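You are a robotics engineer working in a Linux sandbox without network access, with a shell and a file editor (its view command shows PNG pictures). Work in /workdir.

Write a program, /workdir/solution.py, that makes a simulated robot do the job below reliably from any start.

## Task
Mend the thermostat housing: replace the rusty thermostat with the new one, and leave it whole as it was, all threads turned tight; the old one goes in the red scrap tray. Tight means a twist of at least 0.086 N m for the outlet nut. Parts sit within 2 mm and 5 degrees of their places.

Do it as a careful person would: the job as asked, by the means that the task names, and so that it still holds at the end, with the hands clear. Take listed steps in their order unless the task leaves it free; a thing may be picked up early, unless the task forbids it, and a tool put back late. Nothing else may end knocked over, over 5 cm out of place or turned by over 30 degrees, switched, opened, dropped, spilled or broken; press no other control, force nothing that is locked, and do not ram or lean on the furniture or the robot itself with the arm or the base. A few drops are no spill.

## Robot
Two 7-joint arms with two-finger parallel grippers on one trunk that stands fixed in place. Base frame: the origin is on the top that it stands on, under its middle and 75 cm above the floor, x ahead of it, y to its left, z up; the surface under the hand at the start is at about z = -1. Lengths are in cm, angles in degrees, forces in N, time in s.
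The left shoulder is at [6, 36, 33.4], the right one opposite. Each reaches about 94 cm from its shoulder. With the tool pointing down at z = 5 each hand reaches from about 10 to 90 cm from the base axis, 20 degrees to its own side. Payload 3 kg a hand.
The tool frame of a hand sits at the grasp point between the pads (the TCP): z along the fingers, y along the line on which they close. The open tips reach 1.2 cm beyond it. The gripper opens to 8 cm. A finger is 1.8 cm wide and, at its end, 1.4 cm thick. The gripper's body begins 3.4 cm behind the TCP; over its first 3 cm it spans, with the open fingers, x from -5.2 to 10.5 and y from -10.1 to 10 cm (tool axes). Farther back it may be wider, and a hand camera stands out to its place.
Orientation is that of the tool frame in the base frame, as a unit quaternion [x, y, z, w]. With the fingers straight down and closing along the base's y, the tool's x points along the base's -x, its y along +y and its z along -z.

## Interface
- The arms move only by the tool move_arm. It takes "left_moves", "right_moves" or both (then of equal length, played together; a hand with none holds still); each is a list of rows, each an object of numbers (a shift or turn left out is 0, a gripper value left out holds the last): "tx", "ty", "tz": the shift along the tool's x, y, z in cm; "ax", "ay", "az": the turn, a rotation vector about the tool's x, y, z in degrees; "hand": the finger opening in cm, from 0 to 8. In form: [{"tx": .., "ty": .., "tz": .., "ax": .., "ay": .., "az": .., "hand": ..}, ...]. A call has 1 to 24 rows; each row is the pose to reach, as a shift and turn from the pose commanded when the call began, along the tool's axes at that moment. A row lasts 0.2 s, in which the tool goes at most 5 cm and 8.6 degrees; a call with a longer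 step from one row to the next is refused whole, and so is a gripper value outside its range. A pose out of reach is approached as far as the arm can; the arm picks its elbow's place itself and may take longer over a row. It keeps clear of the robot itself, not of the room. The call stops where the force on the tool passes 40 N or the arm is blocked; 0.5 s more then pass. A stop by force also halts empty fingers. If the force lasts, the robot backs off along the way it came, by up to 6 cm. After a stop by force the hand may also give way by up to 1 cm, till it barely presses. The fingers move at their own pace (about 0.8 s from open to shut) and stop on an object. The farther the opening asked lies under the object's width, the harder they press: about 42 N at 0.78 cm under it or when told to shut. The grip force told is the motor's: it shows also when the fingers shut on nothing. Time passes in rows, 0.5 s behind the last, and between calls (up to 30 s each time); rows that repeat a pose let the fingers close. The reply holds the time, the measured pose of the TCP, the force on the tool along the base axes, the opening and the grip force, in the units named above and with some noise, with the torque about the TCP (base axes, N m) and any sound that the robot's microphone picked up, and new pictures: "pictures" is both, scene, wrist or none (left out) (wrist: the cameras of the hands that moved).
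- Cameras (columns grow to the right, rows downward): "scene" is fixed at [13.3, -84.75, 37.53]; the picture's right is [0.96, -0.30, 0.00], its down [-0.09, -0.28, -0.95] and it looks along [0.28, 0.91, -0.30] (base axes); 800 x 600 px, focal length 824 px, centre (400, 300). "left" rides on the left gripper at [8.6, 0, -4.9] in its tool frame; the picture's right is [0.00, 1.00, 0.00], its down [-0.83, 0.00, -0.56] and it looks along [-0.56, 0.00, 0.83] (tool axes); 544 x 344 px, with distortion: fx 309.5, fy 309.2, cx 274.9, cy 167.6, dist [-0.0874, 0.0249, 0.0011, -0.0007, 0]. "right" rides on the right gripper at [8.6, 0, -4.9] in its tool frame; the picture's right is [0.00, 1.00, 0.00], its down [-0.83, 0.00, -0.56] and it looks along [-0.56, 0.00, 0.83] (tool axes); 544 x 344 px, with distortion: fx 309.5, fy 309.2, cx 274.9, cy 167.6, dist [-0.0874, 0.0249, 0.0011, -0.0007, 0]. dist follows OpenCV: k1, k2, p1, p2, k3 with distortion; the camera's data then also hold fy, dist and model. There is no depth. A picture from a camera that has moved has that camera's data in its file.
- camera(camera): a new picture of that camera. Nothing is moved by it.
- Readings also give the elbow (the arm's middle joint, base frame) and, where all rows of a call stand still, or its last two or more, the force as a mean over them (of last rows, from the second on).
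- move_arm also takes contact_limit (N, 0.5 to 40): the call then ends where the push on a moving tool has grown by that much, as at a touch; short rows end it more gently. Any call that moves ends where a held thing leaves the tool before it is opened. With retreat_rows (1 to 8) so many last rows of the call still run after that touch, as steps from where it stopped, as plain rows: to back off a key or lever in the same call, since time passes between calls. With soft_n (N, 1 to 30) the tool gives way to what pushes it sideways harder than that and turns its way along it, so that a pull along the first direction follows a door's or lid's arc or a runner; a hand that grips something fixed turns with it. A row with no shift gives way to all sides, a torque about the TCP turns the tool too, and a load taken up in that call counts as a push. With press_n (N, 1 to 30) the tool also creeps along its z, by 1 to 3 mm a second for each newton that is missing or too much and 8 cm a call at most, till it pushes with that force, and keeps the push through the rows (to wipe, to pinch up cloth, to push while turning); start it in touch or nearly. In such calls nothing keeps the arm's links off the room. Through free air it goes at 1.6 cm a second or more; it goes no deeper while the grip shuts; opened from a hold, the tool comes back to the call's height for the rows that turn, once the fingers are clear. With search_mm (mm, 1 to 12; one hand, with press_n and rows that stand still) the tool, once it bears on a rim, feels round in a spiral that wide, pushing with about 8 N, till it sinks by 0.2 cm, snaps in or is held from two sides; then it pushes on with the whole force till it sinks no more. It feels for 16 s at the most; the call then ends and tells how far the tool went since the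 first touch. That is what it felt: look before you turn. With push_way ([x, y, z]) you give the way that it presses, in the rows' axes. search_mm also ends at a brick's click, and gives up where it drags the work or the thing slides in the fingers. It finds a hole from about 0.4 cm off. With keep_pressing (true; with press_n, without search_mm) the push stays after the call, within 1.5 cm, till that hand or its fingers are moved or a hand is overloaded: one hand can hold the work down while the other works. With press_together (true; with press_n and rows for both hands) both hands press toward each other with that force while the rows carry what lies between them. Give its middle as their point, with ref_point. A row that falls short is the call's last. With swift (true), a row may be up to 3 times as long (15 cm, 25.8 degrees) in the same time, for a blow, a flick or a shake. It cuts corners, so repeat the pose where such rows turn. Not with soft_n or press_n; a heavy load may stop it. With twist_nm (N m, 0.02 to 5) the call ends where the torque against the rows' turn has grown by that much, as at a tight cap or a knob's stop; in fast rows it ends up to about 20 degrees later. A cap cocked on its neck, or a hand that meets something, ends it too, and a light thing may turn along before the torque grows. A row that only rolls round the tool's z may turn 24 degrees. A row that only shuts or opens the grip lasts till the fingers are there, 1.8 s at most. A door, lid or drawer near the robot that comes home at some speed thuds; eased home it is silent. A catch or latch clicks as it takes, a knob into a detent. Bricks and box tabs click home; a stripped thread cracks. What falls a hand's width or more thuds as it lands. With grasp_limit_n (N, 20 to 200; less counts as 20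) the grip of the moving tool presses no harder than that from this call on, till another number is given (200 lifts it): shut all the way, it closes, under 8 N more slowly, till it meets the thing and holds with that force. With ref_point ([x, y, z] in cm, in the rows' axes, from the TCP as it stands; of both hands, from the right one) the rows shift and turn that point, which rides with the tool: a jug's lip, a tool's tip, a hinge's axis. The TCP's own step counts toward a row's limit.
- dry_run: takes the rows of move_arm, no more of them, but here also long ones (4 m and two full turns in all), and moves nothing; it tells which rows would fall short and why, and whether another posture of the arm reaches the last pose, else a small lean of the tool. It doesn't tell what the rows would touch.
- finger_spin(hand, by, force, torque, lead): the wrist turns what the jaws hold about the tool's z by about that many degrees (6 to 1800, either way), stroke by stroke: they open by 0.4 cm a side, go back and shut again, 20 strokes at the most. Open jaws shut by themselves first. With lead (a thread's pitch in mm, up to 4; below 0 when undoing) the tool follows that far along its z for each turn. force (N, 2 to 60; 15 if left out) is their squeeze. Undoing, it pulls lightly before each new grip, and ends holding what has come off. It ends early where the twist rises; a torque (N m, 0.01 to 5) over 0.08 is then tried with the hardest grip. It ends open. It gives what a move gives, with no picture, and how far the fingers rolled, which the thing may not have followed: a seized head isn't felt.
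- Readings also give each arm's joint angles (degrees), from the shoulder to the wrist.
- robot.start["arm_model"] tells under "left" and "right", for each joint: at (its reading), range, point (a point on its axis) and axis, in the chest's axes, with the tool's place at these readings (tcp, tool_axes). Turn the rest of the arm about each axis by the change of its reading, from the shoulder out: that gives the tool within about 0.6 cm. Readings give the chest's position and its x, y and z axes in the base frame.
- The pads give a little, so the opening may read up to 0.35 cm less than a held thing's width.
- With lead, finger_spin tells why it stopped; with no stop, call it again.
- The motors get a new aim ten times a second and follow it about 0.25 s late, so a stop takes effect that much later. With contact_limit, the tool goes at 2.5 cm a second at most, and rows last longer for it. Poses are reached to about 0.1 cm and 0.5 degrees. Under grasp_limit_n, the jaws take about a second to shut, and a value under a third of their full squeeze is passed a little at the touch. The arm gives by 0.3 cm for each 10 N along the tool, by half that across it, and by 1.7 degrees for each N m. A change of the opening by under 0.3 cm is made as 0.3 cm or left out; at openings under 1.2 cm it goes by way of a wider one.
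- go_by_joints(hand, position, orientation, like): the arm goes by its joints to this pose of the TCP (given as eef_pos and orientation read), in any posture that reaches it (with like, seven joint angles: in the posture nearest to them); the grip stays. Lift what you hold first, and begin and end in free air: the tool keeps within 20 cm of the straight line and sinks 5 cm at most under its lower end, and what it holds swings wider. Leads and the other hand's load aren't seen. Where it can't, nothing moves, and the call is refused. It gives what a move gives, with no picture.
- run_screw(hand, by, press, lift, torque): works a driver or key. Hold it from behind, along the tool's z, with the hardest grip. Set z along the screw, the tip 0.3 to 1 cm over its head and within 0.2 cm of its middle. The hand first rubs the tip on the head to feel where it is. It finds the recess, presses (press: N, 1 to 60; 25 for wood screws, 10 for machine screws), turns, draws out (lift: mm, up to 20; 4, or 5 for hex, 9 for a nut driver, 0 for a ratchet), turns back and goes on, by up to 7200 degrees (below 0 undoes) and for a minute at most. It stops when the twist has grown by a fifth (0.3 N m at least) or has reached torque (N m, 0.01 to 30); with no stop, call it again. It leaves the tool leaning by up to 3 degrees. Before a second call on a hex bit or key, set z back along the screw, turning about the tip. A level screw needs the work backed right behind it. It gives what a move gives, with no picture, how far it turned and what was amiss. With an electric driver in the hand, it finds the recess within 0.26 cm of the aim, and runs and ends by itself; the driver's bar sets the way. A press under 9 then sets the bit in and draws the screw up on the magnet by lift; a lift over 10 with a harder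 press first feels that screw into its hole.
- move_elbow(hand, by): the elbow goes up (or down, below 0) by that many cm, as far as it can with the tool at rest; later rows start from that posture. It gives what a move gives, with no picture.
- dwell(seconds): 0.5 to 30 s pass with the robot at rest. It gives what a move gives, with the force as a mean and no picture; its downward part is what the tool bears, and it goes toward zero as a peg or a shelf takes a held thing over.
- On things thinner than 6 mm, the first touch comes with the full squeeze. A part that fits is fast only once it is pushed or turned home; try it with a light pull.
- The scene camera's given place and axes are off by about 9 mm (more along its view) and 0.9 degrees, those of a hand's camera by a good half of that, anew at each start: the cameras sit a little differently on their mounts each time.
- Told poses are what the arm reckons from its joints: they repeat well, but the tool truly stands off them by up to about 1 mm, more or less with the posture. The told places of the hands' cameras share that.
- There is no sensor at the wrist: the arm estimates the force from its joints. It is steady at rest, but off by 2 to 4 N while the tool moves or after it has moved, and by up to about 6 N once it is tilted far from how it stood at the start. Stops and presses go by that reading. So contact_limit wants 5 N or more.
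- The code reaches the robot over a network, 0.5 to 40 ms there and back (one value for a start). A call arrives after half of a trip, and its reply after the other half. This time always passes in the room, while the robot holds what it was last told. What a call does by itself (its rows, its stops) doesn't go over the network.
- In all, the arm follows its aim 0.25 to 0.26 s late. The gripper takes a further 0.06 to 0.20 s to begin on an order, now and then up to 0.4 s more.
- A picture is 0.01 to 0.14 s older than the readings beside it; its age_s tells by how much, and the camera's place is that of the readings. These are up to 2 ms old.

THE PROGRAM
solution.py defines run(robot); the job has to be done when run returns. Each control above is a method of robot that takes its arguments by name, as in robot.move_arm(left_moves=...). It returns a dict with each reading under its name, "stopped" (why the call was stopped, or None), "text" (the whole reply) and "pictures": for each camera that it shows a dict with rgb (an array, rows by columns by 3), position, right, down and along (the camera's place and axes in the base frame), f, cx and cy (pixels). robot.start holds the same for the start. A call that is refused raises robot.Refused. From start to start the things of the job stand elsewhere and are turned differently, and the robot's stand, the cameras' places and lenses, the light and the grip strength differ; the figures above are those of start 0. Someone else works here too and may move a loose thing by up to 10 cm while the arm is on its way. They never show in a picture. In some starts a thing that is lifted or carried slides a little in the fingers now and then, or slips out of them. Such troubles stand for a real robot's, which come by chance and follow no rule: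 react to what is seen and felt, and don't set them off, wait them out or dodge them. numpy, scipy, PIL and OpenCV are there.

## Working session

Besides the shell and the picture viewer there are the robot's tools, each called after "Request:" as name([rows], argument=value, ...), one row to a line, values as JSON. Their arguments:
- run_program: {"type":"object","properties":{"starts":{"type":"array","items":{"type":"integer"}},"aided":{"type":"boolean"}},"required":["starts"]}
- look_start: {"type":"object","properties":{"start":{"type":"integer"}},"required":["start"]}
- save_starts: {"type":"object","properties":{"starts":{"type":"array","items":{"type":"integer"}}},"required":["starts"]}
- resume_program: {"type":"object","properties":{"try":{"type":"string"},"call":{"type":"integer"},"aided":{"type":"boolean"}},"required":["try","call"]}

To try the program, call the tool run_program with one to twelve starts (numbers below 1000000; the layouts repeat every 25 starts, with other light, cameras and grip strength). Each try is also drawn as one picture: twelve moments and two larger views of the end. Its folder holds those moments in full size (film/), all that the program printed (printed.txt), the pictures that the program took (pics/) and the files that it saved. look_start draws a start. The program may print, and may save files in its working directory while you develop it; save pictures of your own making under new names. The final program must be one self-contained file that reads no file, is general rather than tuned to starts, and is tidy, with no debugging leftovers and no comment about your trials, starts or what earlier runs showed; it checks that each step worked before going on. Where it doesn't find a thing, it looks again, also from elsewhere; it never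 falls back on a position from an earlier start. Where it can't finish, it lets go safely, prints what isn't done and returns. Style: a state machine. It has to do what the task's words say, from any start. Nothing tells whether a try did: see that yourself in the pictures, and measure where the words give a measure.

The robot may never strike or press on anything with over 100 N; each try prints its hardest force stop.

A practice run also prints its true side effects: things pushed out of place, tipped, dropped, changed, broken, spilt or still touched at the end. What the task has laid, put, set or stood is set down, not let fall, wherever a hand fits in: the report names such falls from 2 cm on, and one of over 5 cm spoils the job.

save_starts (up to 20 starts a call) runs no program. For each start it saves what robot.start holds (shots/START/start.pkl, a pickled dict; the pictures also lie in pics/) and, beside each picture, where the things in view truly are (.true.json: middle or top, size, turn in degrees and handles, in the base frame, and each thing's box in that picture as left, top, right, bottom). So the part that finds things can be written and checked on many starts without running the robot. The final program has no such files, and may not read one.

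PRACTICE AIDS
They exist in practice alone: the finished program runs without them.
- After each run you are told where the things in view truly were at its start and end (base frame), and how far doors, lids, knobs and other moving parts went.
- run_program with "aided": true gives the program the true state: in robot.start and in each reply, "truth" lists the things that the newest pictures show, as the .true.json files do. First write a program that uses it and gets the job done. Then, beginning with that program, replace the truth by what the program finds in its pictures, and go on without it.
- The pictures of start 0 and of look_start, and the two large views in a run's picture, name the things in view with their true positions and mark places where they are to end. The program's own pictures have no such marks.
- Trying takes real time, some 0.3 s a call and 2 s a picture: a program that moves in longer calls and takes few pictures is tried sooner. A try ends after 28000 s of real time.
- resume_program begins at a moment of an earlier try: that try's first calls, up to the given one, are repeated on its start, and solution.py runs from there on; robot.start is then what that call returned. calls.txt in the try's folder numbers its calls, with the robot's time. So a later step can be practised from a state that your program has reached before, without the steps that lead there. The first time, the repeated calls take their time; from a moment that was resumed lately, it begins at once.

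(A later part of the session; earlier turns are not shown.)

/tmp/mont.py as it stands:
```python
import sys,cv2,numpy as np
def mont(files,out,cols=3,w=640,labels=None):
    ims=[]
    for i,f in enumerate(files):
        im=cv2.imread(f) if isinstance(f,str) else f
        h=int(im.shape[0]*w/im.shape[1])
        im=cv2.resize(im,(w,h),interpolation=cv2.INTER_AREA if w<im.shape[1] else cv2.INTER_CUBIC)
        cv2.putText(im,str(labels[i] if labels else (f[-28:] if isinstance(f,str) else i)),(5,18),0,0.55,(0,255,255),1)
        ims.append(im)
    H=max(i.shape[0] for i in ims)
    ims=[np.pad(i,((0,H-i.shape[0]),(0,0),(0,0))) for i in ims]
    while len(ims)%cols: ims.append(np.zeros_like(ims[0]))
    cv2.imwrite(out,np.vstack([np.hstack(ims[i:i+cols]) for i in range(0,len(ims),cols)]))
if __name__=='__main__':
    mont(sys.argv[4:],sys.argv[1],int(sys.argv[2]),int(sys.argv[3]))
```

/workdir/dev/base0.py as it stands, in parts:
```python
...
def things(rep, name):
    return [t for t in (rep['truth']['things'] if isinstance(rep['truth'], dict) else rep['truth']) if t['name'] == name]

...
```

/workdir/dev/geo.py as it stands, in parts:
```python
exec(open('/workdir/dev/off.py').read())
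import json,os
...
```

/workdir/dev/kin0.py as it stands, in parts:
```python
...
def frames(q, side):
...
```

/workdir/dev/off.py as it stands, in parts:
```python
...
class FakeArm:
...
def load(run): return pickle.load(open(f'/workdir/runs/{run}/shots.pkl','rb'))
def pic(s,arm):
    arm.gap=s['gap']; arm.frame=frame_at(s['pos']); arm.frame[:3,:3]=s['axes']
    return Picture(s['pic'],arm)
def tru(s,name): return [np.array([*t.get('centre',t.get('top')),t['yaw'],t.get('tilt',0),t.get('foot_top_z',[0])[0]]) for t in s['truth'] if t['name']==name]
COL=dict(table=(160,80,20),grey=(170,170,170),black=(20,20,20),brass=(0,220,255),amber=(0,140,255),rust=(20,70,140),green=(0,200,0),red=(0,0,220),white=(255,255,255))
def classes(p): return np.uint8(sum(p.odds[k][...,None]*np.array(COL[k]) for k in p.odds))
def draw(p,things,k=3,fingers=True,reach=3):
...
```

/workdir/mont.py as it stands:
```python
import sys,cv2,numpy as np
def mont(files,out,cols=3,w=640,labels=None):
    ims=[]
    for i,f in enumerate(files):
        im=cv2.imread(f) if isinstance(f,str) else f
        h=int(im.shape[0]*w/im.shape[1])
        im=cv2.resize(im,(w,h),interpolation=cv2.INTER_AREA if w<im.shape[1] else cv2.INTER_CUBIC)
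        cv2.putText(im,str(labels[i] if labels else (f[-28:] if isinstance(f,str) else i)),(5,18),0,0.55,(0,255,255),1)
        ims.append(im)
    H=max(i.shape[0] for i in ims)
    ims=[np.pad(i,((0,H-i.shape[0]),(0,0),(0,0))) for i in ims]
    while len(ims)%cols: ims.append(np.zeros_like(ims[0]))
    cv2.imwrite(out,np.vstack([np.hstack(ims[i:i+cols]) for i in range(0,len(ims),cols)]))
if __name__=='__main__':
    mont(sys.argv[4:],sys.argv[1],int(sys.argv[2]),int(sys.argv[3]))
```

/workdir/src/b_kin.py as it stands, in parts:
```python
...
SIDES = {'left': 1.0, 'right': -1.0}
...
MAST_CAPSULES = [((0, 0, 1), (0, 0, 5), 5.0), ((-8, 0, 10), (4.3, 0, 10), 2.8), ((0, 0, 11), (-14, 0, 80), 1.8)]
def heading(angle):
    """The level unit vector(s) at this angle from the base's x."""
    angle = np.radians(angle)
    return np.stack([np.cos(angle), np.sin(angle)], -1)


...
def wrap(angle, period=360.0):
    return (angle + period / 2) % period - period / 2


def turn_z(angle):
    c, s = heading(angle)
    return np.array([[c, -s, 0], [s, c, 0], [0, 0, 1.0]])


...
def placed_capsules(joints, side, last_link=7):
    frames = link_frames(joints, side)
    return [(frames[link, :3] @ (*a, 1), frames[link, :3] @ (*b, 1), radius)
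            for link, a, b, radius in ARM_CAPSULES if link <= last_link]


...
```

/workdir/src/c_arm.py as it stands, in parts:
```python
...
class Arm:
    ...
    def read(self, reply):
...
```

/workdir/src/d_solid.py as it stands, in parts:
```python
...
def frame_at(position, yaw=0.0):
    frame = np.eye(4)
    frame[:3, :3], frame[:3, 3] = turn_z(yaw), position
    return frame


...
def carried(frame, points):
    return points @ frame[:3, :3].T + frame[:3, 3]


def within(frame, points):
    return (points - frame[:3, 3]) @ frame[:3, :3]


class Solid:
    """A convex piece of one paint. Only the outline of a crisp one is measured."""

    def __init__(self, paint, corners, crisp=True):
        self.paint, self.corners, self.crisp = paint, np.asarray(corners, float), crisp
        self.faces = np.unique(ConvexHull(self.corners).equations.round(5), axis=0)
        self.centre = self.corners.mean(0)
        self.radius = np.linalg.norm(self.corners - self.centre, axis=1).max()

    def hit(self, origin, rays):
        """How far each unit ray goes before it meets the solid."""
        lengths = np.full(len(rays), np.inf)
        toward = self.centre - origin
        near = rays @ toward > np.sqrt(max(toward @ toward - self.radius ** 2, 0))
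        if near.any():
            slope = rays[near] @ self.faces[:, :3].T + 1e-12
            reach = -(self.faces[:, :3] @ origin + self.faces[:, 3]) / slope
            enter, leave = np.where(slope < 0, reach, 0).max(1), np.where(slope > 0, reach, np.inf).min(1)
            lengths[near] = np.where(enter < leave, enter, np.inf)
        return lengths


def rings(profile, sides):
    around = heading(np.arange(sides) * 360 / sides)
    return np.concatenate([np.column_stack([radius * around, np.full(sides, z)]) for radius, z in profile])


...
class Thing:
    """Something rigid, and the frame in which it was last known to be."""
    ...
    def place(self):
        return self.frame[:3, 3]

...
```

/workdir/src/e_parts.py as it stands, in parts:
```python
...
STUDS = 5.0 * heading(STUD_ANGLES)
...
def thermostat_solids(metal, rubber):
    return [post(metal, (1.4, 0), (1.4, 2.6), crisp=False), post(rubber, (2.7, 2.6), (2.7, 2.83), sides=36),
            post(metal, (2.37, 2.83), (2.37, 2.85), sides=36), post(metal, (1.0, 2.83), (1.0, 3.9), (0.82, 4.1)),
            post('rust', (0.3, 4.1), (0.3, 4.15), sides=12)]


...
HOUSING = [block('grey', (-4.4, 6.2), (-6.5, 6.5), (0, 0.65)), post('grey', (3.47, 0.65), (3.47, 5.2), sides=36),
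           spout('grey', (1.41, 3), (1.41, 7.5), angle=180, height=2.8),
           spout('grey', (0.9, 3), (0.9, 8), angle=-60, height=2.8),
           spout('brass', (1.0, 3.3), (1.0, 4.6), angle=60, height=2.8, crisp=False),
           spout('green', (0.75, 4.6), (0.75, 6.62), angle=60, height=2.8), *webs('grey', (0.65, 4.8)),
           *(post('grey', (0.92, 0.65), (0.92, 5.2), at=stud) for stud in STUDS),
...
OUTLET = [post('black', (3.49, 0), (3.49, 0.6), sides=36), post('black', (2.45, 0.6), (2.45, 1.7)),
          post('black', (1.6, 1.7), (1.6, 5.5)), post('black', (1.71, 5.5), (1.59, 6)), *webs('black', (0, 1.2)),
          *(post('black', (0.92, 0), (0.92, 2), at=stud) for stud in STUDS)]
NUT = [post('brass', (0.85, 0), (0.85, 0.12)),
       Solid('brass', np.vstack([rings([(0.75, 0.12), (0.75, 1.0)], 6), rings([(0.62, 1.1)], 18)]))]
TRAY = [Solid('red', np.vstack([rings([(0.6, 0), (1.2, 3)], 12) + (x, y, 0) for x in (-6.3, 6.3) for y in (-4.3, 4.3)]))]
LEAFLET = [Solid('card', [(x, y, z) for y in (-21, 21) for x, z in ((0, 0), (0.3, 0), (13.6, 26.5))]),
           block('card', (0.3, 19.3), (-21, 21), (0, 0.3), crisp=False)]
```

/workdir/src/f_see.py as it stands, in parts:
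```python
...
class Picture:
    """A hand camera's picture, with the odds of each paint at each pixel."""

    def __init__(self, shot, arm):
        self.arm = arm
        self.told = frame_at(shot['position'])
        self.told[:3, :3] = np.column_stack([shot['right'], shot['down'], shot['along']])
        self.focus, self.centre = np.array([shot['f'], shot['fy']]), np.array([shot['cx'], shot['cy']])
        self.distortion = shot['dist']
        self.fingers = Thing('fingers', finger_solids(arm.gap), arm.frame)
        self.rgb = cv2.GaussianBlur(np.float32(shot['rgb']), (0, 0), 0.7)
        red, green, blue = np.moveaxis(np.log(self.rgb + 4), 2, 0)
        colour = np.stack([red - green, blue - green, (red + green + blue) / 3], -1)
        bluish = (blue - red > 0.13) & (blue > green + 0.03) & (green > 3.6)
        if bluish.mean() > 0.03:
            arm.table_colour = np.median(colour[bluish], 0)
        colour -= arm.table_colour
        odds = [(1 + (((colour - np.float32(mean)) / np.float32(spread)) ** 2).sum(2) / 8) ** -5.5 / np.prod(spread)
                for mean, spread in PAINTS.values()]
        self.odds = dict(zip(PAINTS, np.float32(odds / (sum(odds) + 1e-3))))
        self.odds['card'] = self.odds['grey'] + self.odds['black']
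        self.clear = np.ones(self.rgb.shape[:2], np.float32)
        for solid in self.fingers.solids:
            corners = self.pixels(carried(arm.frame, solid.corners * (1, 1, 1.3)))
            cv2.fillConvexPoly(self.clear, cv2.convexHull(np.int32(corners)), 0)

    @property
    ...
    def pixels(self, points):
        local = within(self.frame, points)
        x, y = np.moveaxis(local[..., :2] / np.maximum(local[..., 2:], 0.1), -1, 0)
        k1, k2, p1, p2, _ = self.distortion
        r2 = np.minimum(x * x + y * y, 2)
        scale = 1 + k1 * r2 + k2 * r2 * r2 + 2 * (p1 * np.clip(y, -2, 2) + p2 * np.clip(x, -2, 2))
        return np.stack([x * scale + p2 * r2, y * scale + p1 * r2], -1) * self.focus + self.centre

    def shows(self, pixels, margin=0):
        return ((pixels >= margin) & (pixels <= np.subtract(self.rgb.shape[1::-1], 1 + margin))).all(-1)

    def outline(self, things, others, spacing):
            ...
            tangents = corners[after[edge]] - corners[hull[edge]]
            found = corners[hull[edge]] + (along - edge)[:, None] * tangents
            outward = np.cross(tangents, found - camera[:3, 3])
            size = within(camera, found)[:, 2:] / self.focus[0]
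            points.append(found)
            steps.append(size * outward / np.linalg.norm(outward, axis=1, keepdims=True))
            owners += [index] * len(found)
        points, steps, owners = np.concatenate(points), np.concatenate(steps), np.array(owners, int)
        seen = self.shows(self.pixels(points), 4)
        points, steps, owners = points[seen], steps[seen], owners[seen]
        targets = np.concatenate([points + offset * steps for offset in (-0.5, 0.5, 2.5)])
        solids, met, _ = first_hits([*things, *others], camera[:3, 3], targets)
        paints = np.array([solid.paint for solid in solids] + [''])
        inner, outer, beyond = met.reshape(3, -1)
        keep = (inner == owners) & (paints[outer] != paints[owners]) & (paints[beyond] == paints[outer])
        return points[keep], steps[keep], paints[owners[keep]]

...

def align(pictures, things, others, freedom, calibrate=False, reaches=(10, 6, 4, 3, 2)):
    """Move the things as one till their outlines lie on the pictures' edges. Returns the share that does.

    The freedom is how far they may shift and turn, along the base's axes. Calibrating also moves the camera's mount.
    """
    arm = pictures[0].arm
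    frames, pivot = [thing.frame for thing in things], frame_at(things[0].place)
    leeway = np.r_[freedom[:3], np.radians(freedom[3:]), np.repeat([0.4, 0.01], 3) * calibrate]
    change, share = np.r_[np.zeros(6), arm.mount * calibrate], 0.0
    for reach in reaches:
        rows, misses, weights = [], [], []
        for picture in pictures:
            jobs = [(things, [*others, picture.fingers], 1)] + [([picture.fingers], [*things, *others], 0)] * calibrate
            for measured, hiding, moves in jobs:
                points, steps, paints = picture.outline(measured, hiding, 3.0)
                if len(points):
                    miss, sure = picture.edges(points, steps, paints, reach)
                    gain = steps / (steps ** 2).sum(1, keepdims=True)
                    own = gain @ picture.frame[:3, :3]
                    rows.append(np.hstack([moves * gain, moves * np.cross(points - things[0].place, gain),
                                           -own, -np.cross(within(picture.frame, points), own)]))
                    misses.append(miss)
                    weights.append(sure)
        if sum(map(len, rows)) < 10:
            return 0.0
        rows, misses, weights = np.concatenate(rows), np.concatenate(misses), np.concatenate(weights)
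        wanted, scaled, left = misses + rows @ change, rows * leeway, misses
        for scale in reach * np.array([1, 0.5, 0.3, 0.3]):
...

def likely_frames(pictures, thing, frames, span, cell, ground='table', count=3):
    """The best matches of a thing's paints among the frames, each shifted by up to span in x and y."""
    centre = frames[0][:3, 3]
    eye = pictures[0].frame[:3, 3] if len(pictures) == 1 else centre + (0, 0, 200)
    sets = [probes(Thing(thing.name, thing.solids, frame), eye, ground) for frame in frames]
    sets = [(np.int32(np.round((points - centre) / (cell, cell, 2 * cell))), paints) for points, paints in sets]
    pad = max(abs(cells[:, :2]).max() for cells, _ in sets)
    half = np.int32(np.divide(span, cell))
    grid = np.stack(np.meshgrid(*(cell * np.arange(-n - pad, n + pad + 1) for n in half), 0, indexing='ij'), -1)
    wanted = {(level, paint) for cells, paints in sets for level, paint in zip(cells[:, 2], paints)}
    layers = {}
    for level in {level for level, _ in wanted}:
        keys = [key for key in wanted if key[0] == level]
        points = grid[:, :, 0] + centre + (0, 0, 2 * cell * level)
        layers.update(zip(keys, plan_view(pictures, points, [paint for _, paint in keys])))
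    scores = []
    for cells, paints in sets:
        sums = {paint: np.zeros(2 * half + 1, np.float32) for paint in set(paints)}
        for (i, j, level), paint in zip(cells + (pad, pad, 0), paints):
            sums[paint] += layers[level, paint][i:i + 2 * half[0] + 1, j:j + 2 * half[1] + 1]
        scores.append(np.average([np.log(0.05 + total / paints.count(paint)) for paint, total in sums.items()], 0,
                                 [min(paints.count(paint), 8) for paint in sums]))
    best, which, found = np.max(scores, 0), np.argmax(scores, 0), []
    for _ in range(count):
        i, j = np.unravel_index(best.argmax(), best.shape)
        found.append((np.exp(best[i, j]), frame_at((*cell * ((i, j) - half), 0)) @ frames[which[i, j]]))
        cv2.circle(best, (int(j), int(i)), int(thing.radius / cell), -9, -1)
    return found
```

View /workdir/start0/pics/000_scene.png

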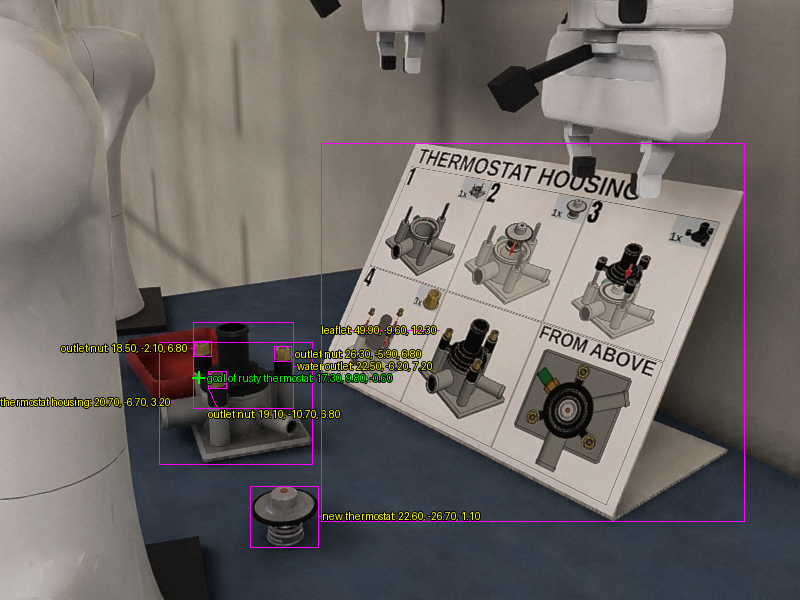

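```bash
cd /workdir; python - <<'E'
import re
s=open('src/f_see.py').read()
s=s.replace("def __init__(self, shot, arm):","def __init__(self, shot, arm, body):")
s=s.replace("""        for solid in self.fingers.solids:
            corners = self.pixels(carried(arm.frame, solid.corners * (1, 1, 1.3)))
            cv2.fillConvexPoly(self.clear, cv2.convexHull(np.int32(corners)), 0)
""","""        ball = rings([(0.5, -1), (1.1, -0.4), (1.1, 0.4), (0.5, 1)], 8)
        for a, b, radius in body:
            self.hide(np.vstack([a + radius * ball, b + radius * ball]))
        for solid in self.fingers.solids:
            self.hide(carried(arm.frame, solid.corners * (1, 1, 1.3)))

    def hide(self, corners):
        corners = corners[within(self.frame, corners)[:, 2] > 1]
        if len(corners):
            cv2.fillConvexPoly(self.clear, cv2.convexHull(np.int32(self.pixels(corners))), 0)
""")
open('src/f_see.py','w').write(s)
s=open('dev/off.py').read()
s=s.replace("return Picture(s['pic'],arm)","return Picture(s['pic'],arm,MAST_CAPSULES+placed_capsules(np.zeros(7),'left',0)+placed_capsules(np.zeros(7),'right',0)+[((6,y,20),(6,y,36),8) for y in (-36,36)])")
open('dev/off.py','w').write(s)
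E
cat > /tmp/t3.py <<'E'
exec(open('/workdir/dev/off.py').read())
ims=[]
for f in sorted(glob.glob('/workdir/runs/019*')):
    run=f.split('/')[-1]
    S=load(run)[:8]; arms={k:FakeArm() for k in SIDES}; t0=time.time()
    P=[pic(s,arms[s['side']]) for s in S]
    for k in (1,5):
        a=P[k].arm; res=[]
        for dx in (-.45,0,.45):
            for dy in (-.45,0,.45):
                a.mount=np.array([dx,dy,0,0,0,0.])
                res.append((align(P[k:k+1],[Thing('n',NUT,frame_at((0,0,500)))],[],(0,)*6,True,(14,8,4,2)),a.mount))
        a.mount=max(res,key=lambda r:r[0])[1]
        sh=align(P[k:k+3],[Thing('n',NUT,frame_at((0,0,500)))],[],(0,)*6,True,(5,3,2))
        print(run,k,np.array([r[0] for r in res]),round(sh,2),a.mount[:3],np.degrees(a.mount[3:]),round(time.time()-t0,1))
        if run[9:] in sys.argv[1:]: ims.append(draw(P[k+1],[],1.5)*cv2.resize(P[k+1].clear*.4+.6,None,fx=1.5,fy=1.5)[...,None])
if ims: mont([np.uint8(i) for i in ims],'/workdir/view/m.png',2,816)
E
export OMP_NUM_THREADS=1 OPENBLAS_NUM_THREADS=1; python /tmp/t3.py 4 23
```

```text
019_start1 1 [0.16 0.6  0.6  0.27 0.6  0.6  0.29 0.42 0.05] 0.5 [-0.15  0.25 -0.02] [ 0.04 -0.16  0.33] 0.5
019_start1 5 [0.05 0.01 0.13 0.66 0.16 0.15 0.66 0.39 0.38] 0.58 [ 0.29 -0.59  0.48] [0.44 0.19 0.1 ] 0.6
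019_start13 1 [0.04 0.16 0.16 0.54 0.16 0.16 0.47 0.4  0.15] 0.61 [ 0.26 -0.67  0.27] [ 0.26 -0.18 -0.5 ] 0.5
019_start13 5 [0.19 0.58 0.21 0.33 0.57 0.57 0.13 0.05 0.37] 0.49 [-0.1  0.2 -0.4] [-0.01  0.04  0.28] 0.6
019_start15 1 [0.03 0.04 0.28 0.74 0.75 0.28 0.75 0.75 0.55] 0.64 [ 0.38 -0.32  0.28] [0.17 0.15 0.14] 0.4
019_start15 5 [0.47 0.24 0.19 0.47 0.44 0.17 0.05 0.23 0.44] 0.62 [-0.13 -0.54  0.31] [ 0.23 -0.1  -0.13] 0.5
019_start21 1 [0.18 0.63 0.63 0.62 0.63 0.63 0.28 0.45 0.29] 0.51 [-0.09  0.07 -0.14] [0.01 0.1  0.27] 0.4
019_start21 5 [0.3  0.53 0.2  0.13 0.34 0.32 0.01 0.33 0.34] 0.39 [-0.35 -0.08 -0.93] [-0.04 -0.18  0.1 ] 0.5
019_start22 1 [0.05 0.16 0.22 0.12 0.11 0.52 0.02 0.18 0.52] 0.45 [0.24 0.71 0.08] [-0.11  0.03 -0.13] 0.5
019_start22 5 [0.52 0.52 0.52 0.31 0.53 0.52 0.04 0.05 0.08] 0.53 [-0.35 -0.08  0.08] [ 0.23 -0.03  0.01] 0.6
019_start23 1 [0.02 0.1  0.49 0.66 0.66 0.5  0.66 0.66 0.66] 0.55 [ 0.34 -0.25  0.19] [ 0.14  0.16 -0.13] 0.4
019_start23 5 [0.21 0.31 0.06 0.36 0.59 0.59 0.17 0.59 0.59] 0.5 [0.22 0.27 0.12] [ 0.06  0.35 -0.06] 0.5
019_start24 1 [0.04 0.24 0.34 0.06 0.35 0.33 0.06 0.26 0.23] 0.29 [ 0.19 -0.23 -0.19] [ 0.08  0.07 -0.02] 0.5
019_start24 5 [0.4  0.22 0.04 0.41 0.41 0.41 0.33 0.21 0.41] 0.38 [0.02 0.31 0.12] [-0.02  0.14  0.01] 0.6
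019_start3 1 [0.33 0.56 0.57 0.25 0.56 0.19 0.07 0.06 0.25] 0.52 [-0.24  0.11 -0.76] [-0.09  0.    0.28] 0.5
019_start3 5 [0.49 0.01 0.15 0.71 0.3  0.31 0.38 0.35 0.31] 0.58 [ 0.12 -0.44  0.9 ] [ 0.34  0.04 -0.12] 0.6
019_start38 1 [0.35 0.41 0.4  0.4  0.6  0.6  0.23 0.28 0.21] 0.56 [-0.06 -0.05 -0.62] [0.05 0.04 0.09] 0.4
019_start38 5 [0.13 0.2  0.2  0.25 0.2  0.01 0.14 0.3  0.3 ] 0.25 [ 0.48  0.04 -0.54] [-0.05  0.27 -0.09] 0.5
019_start4 1 [0.22 0.3  0.41 0.64 0.63 0.59 0.45 0.45 0.22] 0.57 [0.03 0.11 0.14] [0.16 0.34 0.59] 0.5
019_start4 5 [0.04 0.05 0.03 0.05 0.07 0.17 0.55 0.24 0.17] 0.49 [ 0.76 -0.35 -0.25] [ 0.23  0.03 -0.63] 0.6
019_start57 1 [0.03 0.29 0.52 0.04 0.24 0.52 0.02 0.03 0.04] 0.51 [-0.3   0.66 -0.51] [-0.11 -0.11 -0.09] 0.4
019_start57 5 [0.12 0.01 0.14 0.74 0.47 0.15 0.74 0.48 0.46] 0.54 [ 0.18 -0.45  0.27] [0.39 0.2  0.09] 0.5
019_start7 1 [0.02 0.05 0.22 0.06 0.37 0.23 0.59 0.59 0.24] 0.58 [ 0.48 -0.17 -0.33] [0.07 0.18 0.2 ] 0.4
019_start7 5 [0.04 0.01 0.   0.09 0.04 0.21 0.67 0.67 0.24] 0.62 [ 0.61 -0.27  0.31] [0.28 0.61 0.18] 0.5
```

View /workdir/view/m.png

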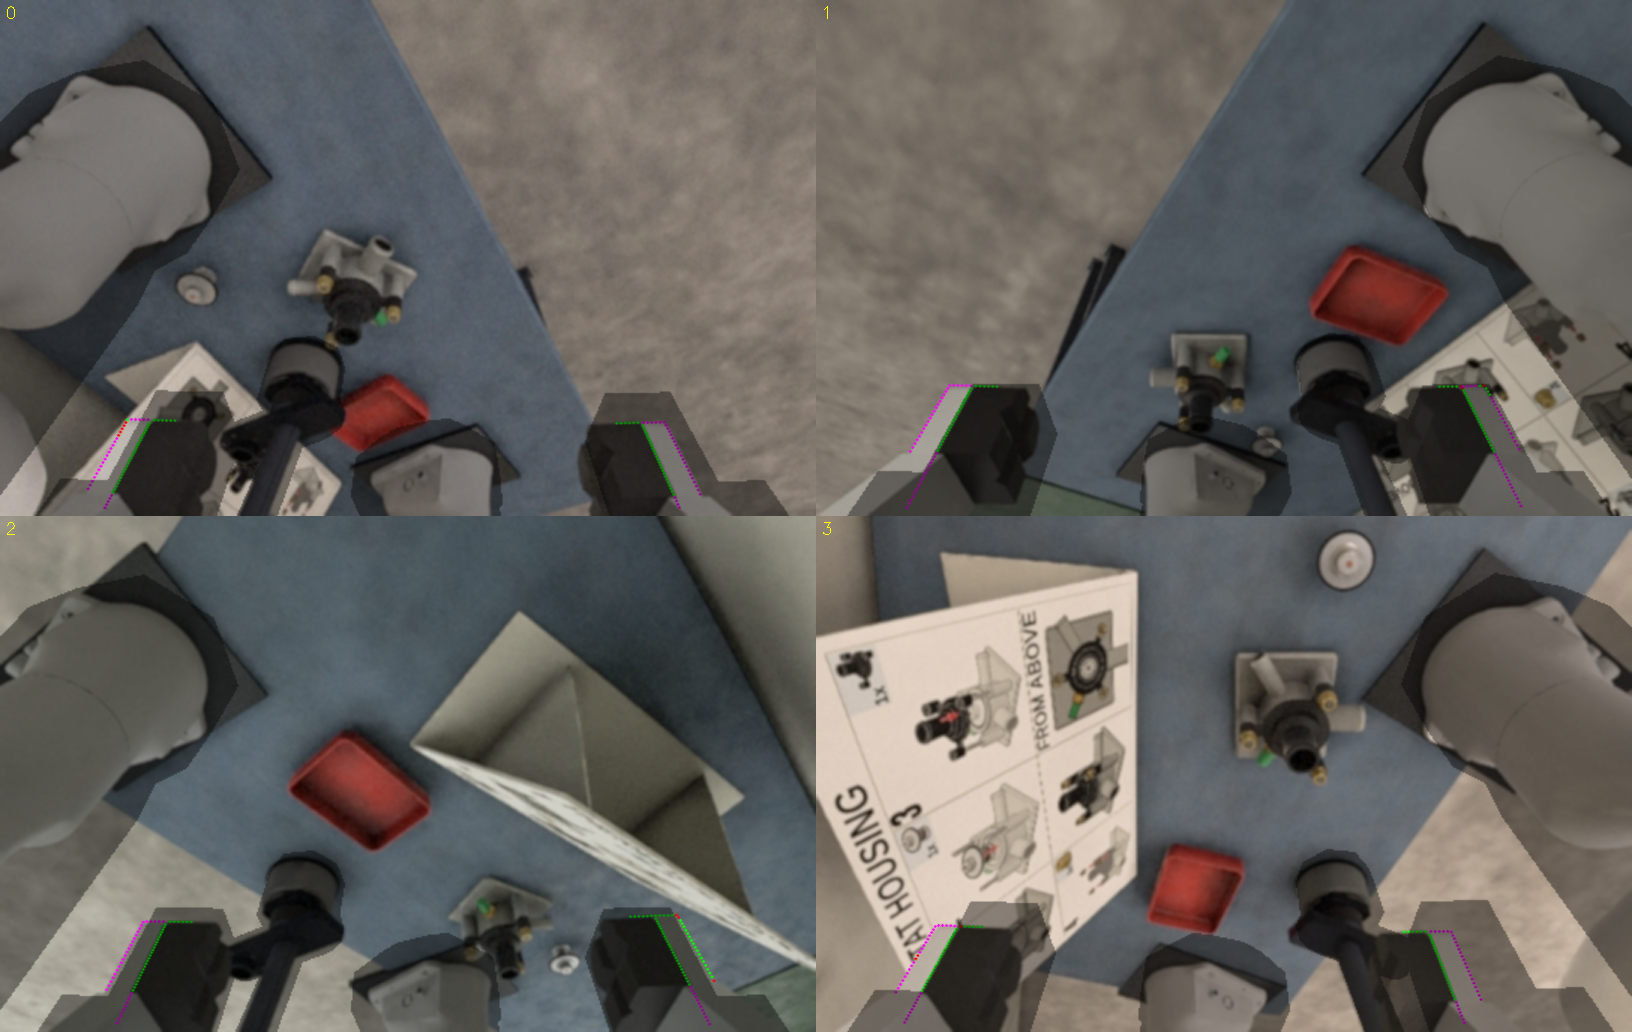

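```bash
cd /workdir; cat > /tmp/t2.py <<'E'
exec(open('/workdir/dev/off.py').read())
np.set_printoptions(precision=1)
ims=[]
for f in sorted(glob.glob('/workdir/runs/019*')):
    run=f.split('/')[-1]
    if len(sys.argv)>1 and run[9:] not in sys.argv[1:]: continue
    S=[load(run)[i] for i in (1,2,3,5,6,7)]; arms={k:FakeArm() for k in SIDES}; t0=time.time()
    P=[pic(s,arms[s['side']]) for s in S]
    for k in (0,3):
        a=P[k].arm; res=[]
        for dx in (-.5,0,.5):
            for dy in (-.5,0,.5):
                a.mount=np.array([dx,dy,0,0,0,0.])
                res.append((align(P[k:k+3],[Thing('n',NUT,frame_at((0,0,500)))],[],(0,)*6,True,(14,8,4,2)),a.mount))
        a.mount=max(res,key=lambda r:r[0])[1]
    TH=[]; line=run[9:]
    for name,sol,yaws,cell,c,span in (('thermostat housing',HOUSING+[Solid(s.paint,s.corners+(0,0,5.2),s.crisp) for s in OUTLET]+[Solid(s.paint,s.corners+(*u,7.2)) for s in NUT for u in STUDS],range(0,360,12),0.6,(20,0),(28,55)),('new thermostat',thermostat_solids('grey','black'),[0],0.3,(20,0),(28,55)),('red scrap tray',TRAY,range(0,180,15),0.8,(20,0),(28,55)),('leaflet',LEAFLET,range(0,360,6),1.2,(15,0),(40,45))):
        t0=time.time(); th=Thing(name,sol); o=''
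        tr=[t for s in S for n in (name,name[4:9]) for t in tru(s,n)]; tr=tr[0] if tr else np.zeros(6)
        if name=='thermostat housing': tr[3]+=90; tr[:2]+=(turn_z(tr[3])@[.63,.43,0])[:2]
        if name=='leaflet': tr[3]+=90; tr[:2]-=9.65*heading(tr[3])
        C=likely_frames(P,th,[frame_at((*c,-0.7),y) for y in yaws],span,cell,count=2); t1=time.time()-t0
        for k,(sc,F) in enumerate(C[::-1]):
            th.frame=F; e0=th.place[:2]-tr[:2]; y0=wrap(th.yaw-tr[3],180)
            sh=align(P,[th],[],(2,2,.5,0,0,10),reaches=(8,5,3))
            o=f' {sc:.2f}/{sh:.2f}'+(f' e{np.linalg.norm(e0):.1f},{y0:.0f}>{np.linalg.norm(th.place[:2]-tr[:2]):.1f},{wrap(th.yaw-tr[3],180):.0f}' if k else '')+o
        TH.append(th); line+=f' |{name[:1]}'+o
    print(line)
    if len(sys.argv)>1: ims+=[draw(P[i],TH,1.2) for i in range(6)]
if ims: mont(ims,'/workdir/view/m.png',3,652)
E
export OMP_NUM_THREADS=1 OPENBLAS_NUM_THREADS=1; time python /tmp/t2.py
```

```text
1 |t 0.63/0.65 e0.5,-6>0.1,0 0.44/0.12 |n 0.57/0.76 e0.1,8>0.1,7 0.46/0.08 |r 0.79/0.38 e2.8,-85>2.8,90 0.60/0.19 |l 0.80/0.58 e1.7,-3>0.2,1 0.69/0.14
13 |t 0.62/0.58 e0.3,-1>0.3,-0 0.41/0.15 |n 0.46/0.17 e57.2,-59>57.8,-59 0.44/0.14 |r 0.82/0.63 e0.8,-1>0.2,-1 0.61/0.16 |l 0.66/0.47 e16.4,-84>16.7,-90 0.63/0.04
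15 |t 0.63/0.59 e0.6,1>0.2,-0 0.44/0.12 |n 0.45/0.16 e17.7,-33>18.6,-34 0.44/0.13 |r 0.79/0.66 e0.9,-18>0.2,-1 0.60/0.06 |l 0.76/0.47 e1.4,-1>0.0,-0 0.70/0.14
21 |t 0.67/0.60 e0.2,-2>0.3,1 0.45/0.13 |n 0.48/0.54 e0.1,33>0.1,32 0.46/0.13 |r 0.80/0.32 e2.9,-90>2.3,-90 0.63/0.13 |l 0.80/0.47 e2.2,2>0.8,-1 0.69/0.02
22 |t 0.64/0.49 e0.4,3>0.4,-0 0.41/0.10 |n 0.45/0.21 e49.3,-20>49.0,-20 0.44/0.24 |r 0.81/0.80 e0.2,18>0.6,0 0.59/0.13 |l 0.84/0.42 e34.1,-78>34.5,-81 0.69/0.04
23 |t 0.60/0.73 e0.5,-5>0.2,0 0.39/0.12 |n 0.54/0.34 e0.8,57>0.4,58 0.45/0.16 |r 0.84/0.43 e3.1,83>2.7,89 0.63/0.08 |l 0.68/0.07 e15.6,-66>14.2,-62 0.64/0.07
24 |t 0.53/0.34 e0.4,0>0.6,1 0.44/0.11 |n 0.45/0.12 e9.8,3>8.9,3 0.43/0.08 |r 0.78/0.22 e3.1,-85>3.6,-90 0.60/0.27 |l 0.81/0.34 e38.5,78>38.0,79 0.69/0.01
3 |t 0.65/0.54 e0.6,6>0.4,-0 0.43/0.14 |n 0.47/0.12 e27.7,3>27.1,3 0.43/0.11 |r 0.80/0.34 e1.9,-84>2.5,89 0.60/0.09 |l 0.76/0.54 e2.7,0>0.2,-0 0.75/0.04
38 |t 0.59/0.32 e0.7,-1>0.6,0 0.44/0.11 |n 0.46/0.11 e22.6,-59>22.4,-59 0.45/0.15 |r 0.81/0.49 e1.2,-1>0.5,-0 0.60/0.14 |l 0.76/0.26 e40.8,-90>40.4,-88 0.72/0.01
4 |t 0.60/0.75 e0.3,-7>0.3,0 0.44/0.14 |n 0.53/0.77 e0.3,71>0.1,69 0.44/0.21 |r 0.80/0.80 e0.6,2>0.3,-0 0.58/0.14 |l 0.86/0.56 e1.0,0>0.3,0 0.68/0.02
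57 |t 0.66/0.58 e0.4,0>0.1,0 0.43/0.06 |n 0.49/0.33 e0.4,80>0.4,80 0.46/0.07 |r 0.84/0.63 e1.2,6>0.5,-2 0.61/0.04 |l 0.67/0.06 e36.3,84>36.3,79 0.66/0.03
7 |t 0.37/0.16 e80.4,-12>77.1,-43 0.35/0.03 |n 0.37/0.15 e151.1,80>149.0,80 0.37/0.16 |r 0.35/0.00 e196.7,-84>196.7,-84 0.35/0.00 |l 0.54/0.04 e54.3,-90>53.7,89 0.52/0.02
real	0m19.583s
user	0m18.290s
sys	0m0.220s
```

```bash
cd /workdir; export OMP_NUM_THREADS=1 OPENBLAS_NUM_THREADS=1; sed -i 's/for i in range(6)\]/for i in (1,2,4)]/' /tmp/t2.py; python /tmp/t2.py 13 23 57 >/dev/null; grep -i leaflet runs/019_start{13,23,57}/*.txt | head -5
```

```text
(no output)
```

View /workdir/view/m.png

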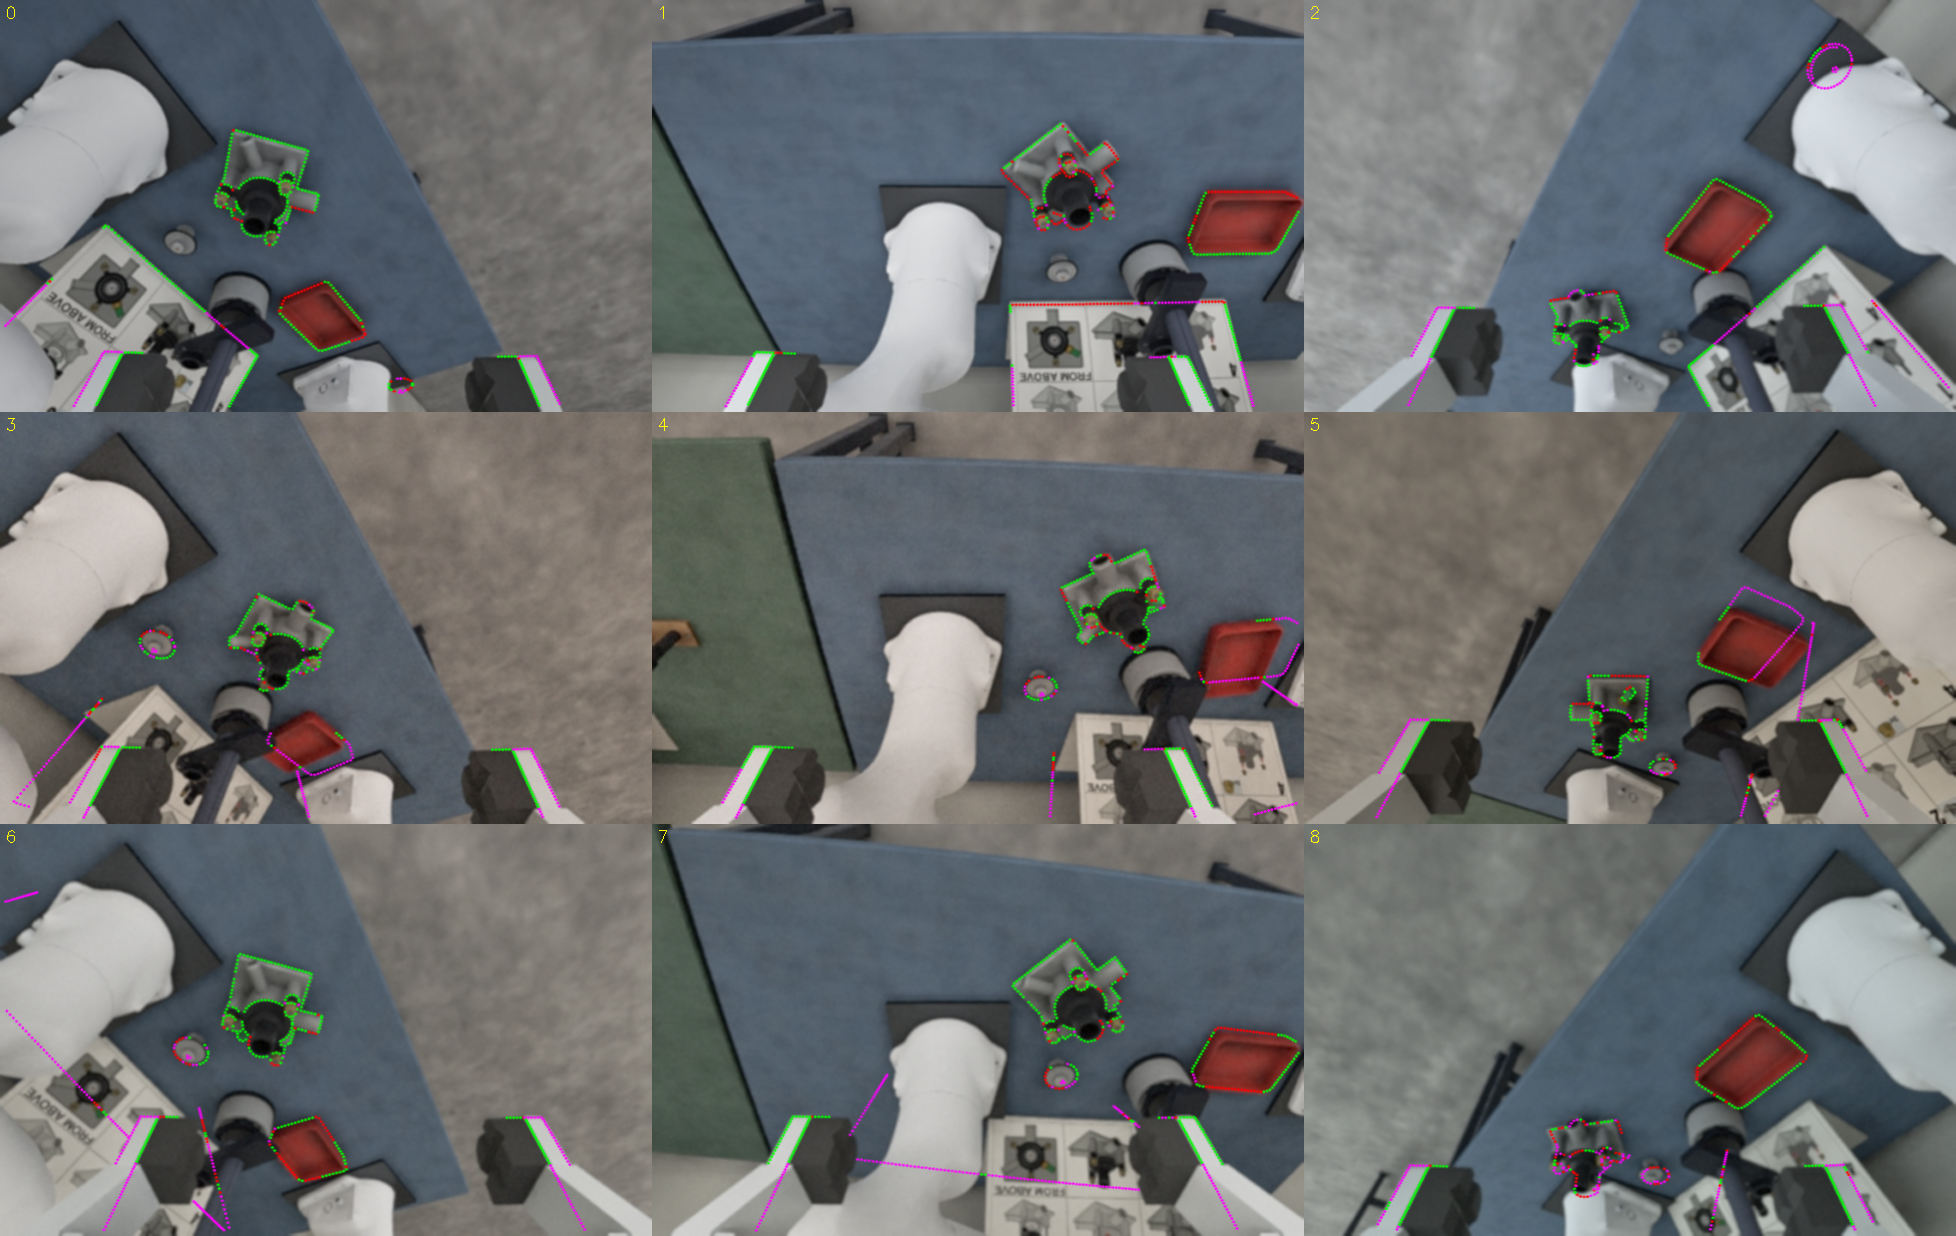

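```bash
cd /workdir; python - <<'E'
s=open('src/f_see.py').read()
s=s.replace("self.odds['card']","self.odds['plain']")
a=s.index("    best, which, found = np.max(scores")
s=s[:a]+'''    scores, found = np.array(scores), []
    for _ in range(count):
        k, i, j = np.unravel_index(scores.argmax(), scores.shape)
        found.append((np.exp(scores[k, i, j]), frame_at((*cell * ((i, j) - half), 0)) @ frames[k]))
        for layer, frame in zip(scores, frames):
            if angle_between(frame, frames[k]) < 35:
                cv2.circle(layer, (int(j), int(i)), int(0.6 * thing.radius / cell), -9, -1)
    return found


def spot(pictures, thing, frames, span, others=(), ground='table', count=8):
    """Put a thing where its paints and its outline match best. Returns how well they do."""
    cell, results = 0.25 * thing.radius ** 0.5, []
    for score, thing.frame in likely_frames(pictures, thing, frames, span, cell, ground, count):
        if not results or score > 0.7 * results[0][1]:
            share = align(pictures, [thing], others, (2, 2, 0.3, 0, 0, 10), reaches=(10, 6, 4, 3))
            results.append((share * score, score, thing.frame))
    match, _, thing.frame = max(results, key=lambda result: result[0])
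    spot.results=results
    return match


def seat_camera(pictures):
    """Find roughly how the camera sits on its mount, from the fingers that it shows."""
    arm, results = pictures[0].arm, []
    for shift in np.mgrid[-0.8:0.9:0.4, -0.9:1:0.45].reshape(2, -1).T:
        arm.mount = np.r_[shift, np.zeros(4)]
        results.append((align(pictures, [], [], calibrate=True, reaches=(12, 6, 3)), arm.mount))
    arm.mount = max(results, key=lambda result: result[0])[1]
'''
s=s.replace("def likely_frames(pictures, thing, frames, span, cell, ground='table', count=3):","def likely_frames(pictures, thing, frames, span, cell, ground, count):")
s=s.replace("def align(pictures, things, others, freedom, calibrate=False,","def align(pictures, things, others, freedom=(0,) * 6, calibrate=False,")
s=s.replace("frames, pivot = [thing.frame for thing in things], frame_at(things[0].place)","frames, pivot = [thing.frame for thing in things], frame_at(things[0].place if things else 0)")
s=s.replace("np.cross(points - things[0].place, gain)","np.cross(points - pivot[:3, 3], gain)")
s=s.replace("""        for solid in self.fingers.solids:
            self.hide(""","""        self.beside_robot = self.clear > 0
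        for solid in self.fingers.solids:
            self.hide(""")
s=s.replace("""    def shows(self, pixels, margin=0):
        return ((pixels >= margin) & (pixels <= np.subtract(self.rgb.shape[1::-1], 1 + margin))).all(-1)
""","""    def shows(self, points, margin=4):
        pixels = self.pixels(points)
        inside = np.clip(pixels, margin, np.subtract(self.rgb.shape[1::-1], 1 + margin))
        return (pixels == inside).all(-1) & self.beside_robot[np.int32(inside[..., 1]), np.int32(inside[..., 0])]
""")
s=s.replace("seen = self.shows(self.pixels(points), 4)","seen = self.shows(points)")
open('src/f_see.py','w').write(s)
s=open('src/e_parts.py').read().replace("'card'","'plain'")
open('src/e_parts.py','w').write(s)
s=open('src/d_solid.py').read()
s=s.replace("class Solid:",'''def angle_between(frame, other):
    return np.degrees(np.arccos(np.clip((np.trace(frame[:3, :3].T @ other[:3, :3]) - 1) / 2, -1, 1)))


class Solid:''')
open('src/d_solid.py','w').write(s)
E
cat > /tmp/t2.py <<'E'
exec(open('/workdir/dev/off.py').read())
np.set_printoptions(precision=1)
ims=[]
for f in sorted(glob.glob('/workdir/runs/019*')):
    run=f.split('/')[-1]
    if len(sys.argv)>1 and run[9:] not in sys.argv[1:]: continue
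    S=[load(run)[i] for i in (1,2,3,5,6,7)]; arms={k:FakeArm() for k in SIDES}; t0=time.time()
    P=[pic(s,arms[s['side']]) for s in S]
    for k in (0,3): seat_camera(P[k:k+3])
    TH=[]; line=run[9:]+f' {time.time()-t0:.1f}s'; t0=time.time()
    for name,sol,yaws,cell,c,span in (('thermostat housing',HOUSING+[Solid(s.paint,s.corners+(0,0,5.2),s.crisp) for s in OUTLET]+[Solid(s.paint,s.corners+(*u,7.2)) for s in NUT for u in STUDS],range(0,360,12),0.6,(20,0),(28,55)),('new thermostat',thermostat_solids('grey','plain'),[0],0.3,(20,0),(28,55)),('red scrap tray',TRAY,range(0,180,15),0.8,(20,0),(28,55)),('leaflet',LEAFLET,range(0,360,6),1.2,(15,0),(40,45))):
        th=Thing(name,sol); o=''
        tr=[t for s in S for n in (name,name[4:9]) for t in tru(s,n)]; ok=len(tr); tr=tr[0] if tr else np.zeros(6)
        if name=='thermostat housing': tr[3]+=90; tr[:2]+=(turn_z(tr[3])@[.63,.43,0])[:2]
        if name=='leaflet': tr[3]+=90; tr[:2]-=9.65*heading(tr[3])
        m=spot(P,th,[frame_at((*c,-0.7),y) for y in yaws],span,TH,count=16 if name=='leaflet' else 8)
        k=np.argmax([r[0] for r in spot.results]); second=max([r[0] for r in spot.results if np.linalg.norm(r[2][:2,3]-th.place[:2])>1.5]+[0])
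        TH.append(th); line+=f' |{name[:1]} {m:.2f}#{k}/{second:.2f} '+(f'e{np.linalg.norm(th.place[:2]-tr[:2]):.1f},{wrap(th.yaw-tr[3],180):.0f}' if ok else f'{th.place[:2]} {th.yaw:.0f}')
    print(line,f'{time.time()-t0:.1f}s')
    if len(sys.argv)>1: ims+=[draw(P[i],TH,1.2) for i in (1,2,4)]
if ims: mont(ims,'/workdir/view/m.png',3,652)
E
export OMP_NUM_THREADS=1 OPENBLAS_NUM_THREADS=1; python /tmp/t2.py
```

```text
1 1.2s |t 0.40#0/0.00 e0.2,0 |n 0.53#0/0.12 e0.1,8 |r 0.64#1/0.32 e0.1,0 |l 0.47#0/0.26 e0.2,1 1.6s
13 1.3s |t 0.36#0/0.00 e0.3,-0 |n 0.27#6/0.07 e0.8,-59 |r 0.53#0/0.30 e0.1,-0 |l 0.37#0/0.10 [-10.    3.4] 180 1.6s
15 1.1s |t 0.36#0/0.00 e0.2,0 |n 0.39#0/0.11 e0.3,-31 |r 0.54#0/0.22 e0.2,-0 |l 0.35#1/0.22 e0.0,-0 1.5s
21 1.2s |t 0.41#0/0.00 e0.3,1 |n 0.37#0/0.11 e0.3,33 |r 0.63#0/0.30 e0.3,-1 |l 0.38#0/0.22 e0.8,-1 1.6s
22 1.1s |t 0.31#0/0.05 e0.3,0 |n 0.12#3/0.10 e24.8,-20 |r 0.69#0/0.28 e0.5,0 |l 0.40#0/0.22 [33.2 -3.6] 9 1.7s
23 1.2s |t 0.46#0/0.00 e0.2,0 |n 0.32#0/0.05 e0.9,57 |r 0.69#1/0.33 e0.1,-0 |l 0.53#0/0.08 [-12.8  -8.8] 174 1.7s
24 1.3s |t 0.16#0/0.07 e0.8,1 |n 0.14#3/0.13 e77.2,3 |r 0.30#0/0.18 e0.8,-2 |l 0.26#0/0.13 [36.5  0.8] -11 2.1s
3 1.2s |t 0.31#0/0.00 e0.4,-0 |n 0.16#3/0.11 e55.8,3 |r 0.52#0/0.28 e0.4,-3 |l 0.34#0/0.12 e0.2,-0 1.5s
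38 1.2s |t 0.15#0/0.05 e0.1,1 |n 0.17#1/0.12 e51.2,-59 |r 0.36#0/0.20 e0.3,-4 |l 0.24#0/0.12 [39.5 -2. ] 1 2.1s
4 1.2s |t 0.45#0/0.00 e0.3,1 |n 0.44#0/0.13 e0.2,72 |r 0.60#0/0.25 e0.4,0 |l 0.42#0/0.24 e0.3,0 1.6s
57 1.2s |t 0.38#0/0.00 e0.1,0 |n 0.32#0/0.10 e0.5,80 |r 0.54#0/0.27 e0.4,-1 |l 0.08#2/0.07 [-5.2  5.1] 156 1.6s
7 1.2s |t 0.06#2/0.05 e81.2,25 |n 0.03#3/0.03 e104.5,80 |r 0.00#0/0.00 e120.5,-84 |l 0.04#1/0.03 [29.9 41.8] 174 1.5s
```

```bash
cd /workdir; cat > /tmp/t4.py <<'E'
exec(open('/workdir/dev/off.py').read())
COL['plain']=(0,0,0)
ims=[]
for st,i in (('22',6),('24',2),('3',2),('38',6)):
    S=load('019_start'+st); p=pic(S[i],FakeArm()); print(p.arm.table_colour)
    ims+=[S[i]['pic']['rgb'][...,::-1].copy(),classes(p)]
mont(ims,'/workdir/view/m.png',4,480)
E
python /tmp/t4.py
```

```text
[-0.14  0.1   4.27]
[-0.19  0.2   4.26]
[-0.17  0.15  4.43]
[-0.07  0.09  4.35]
```

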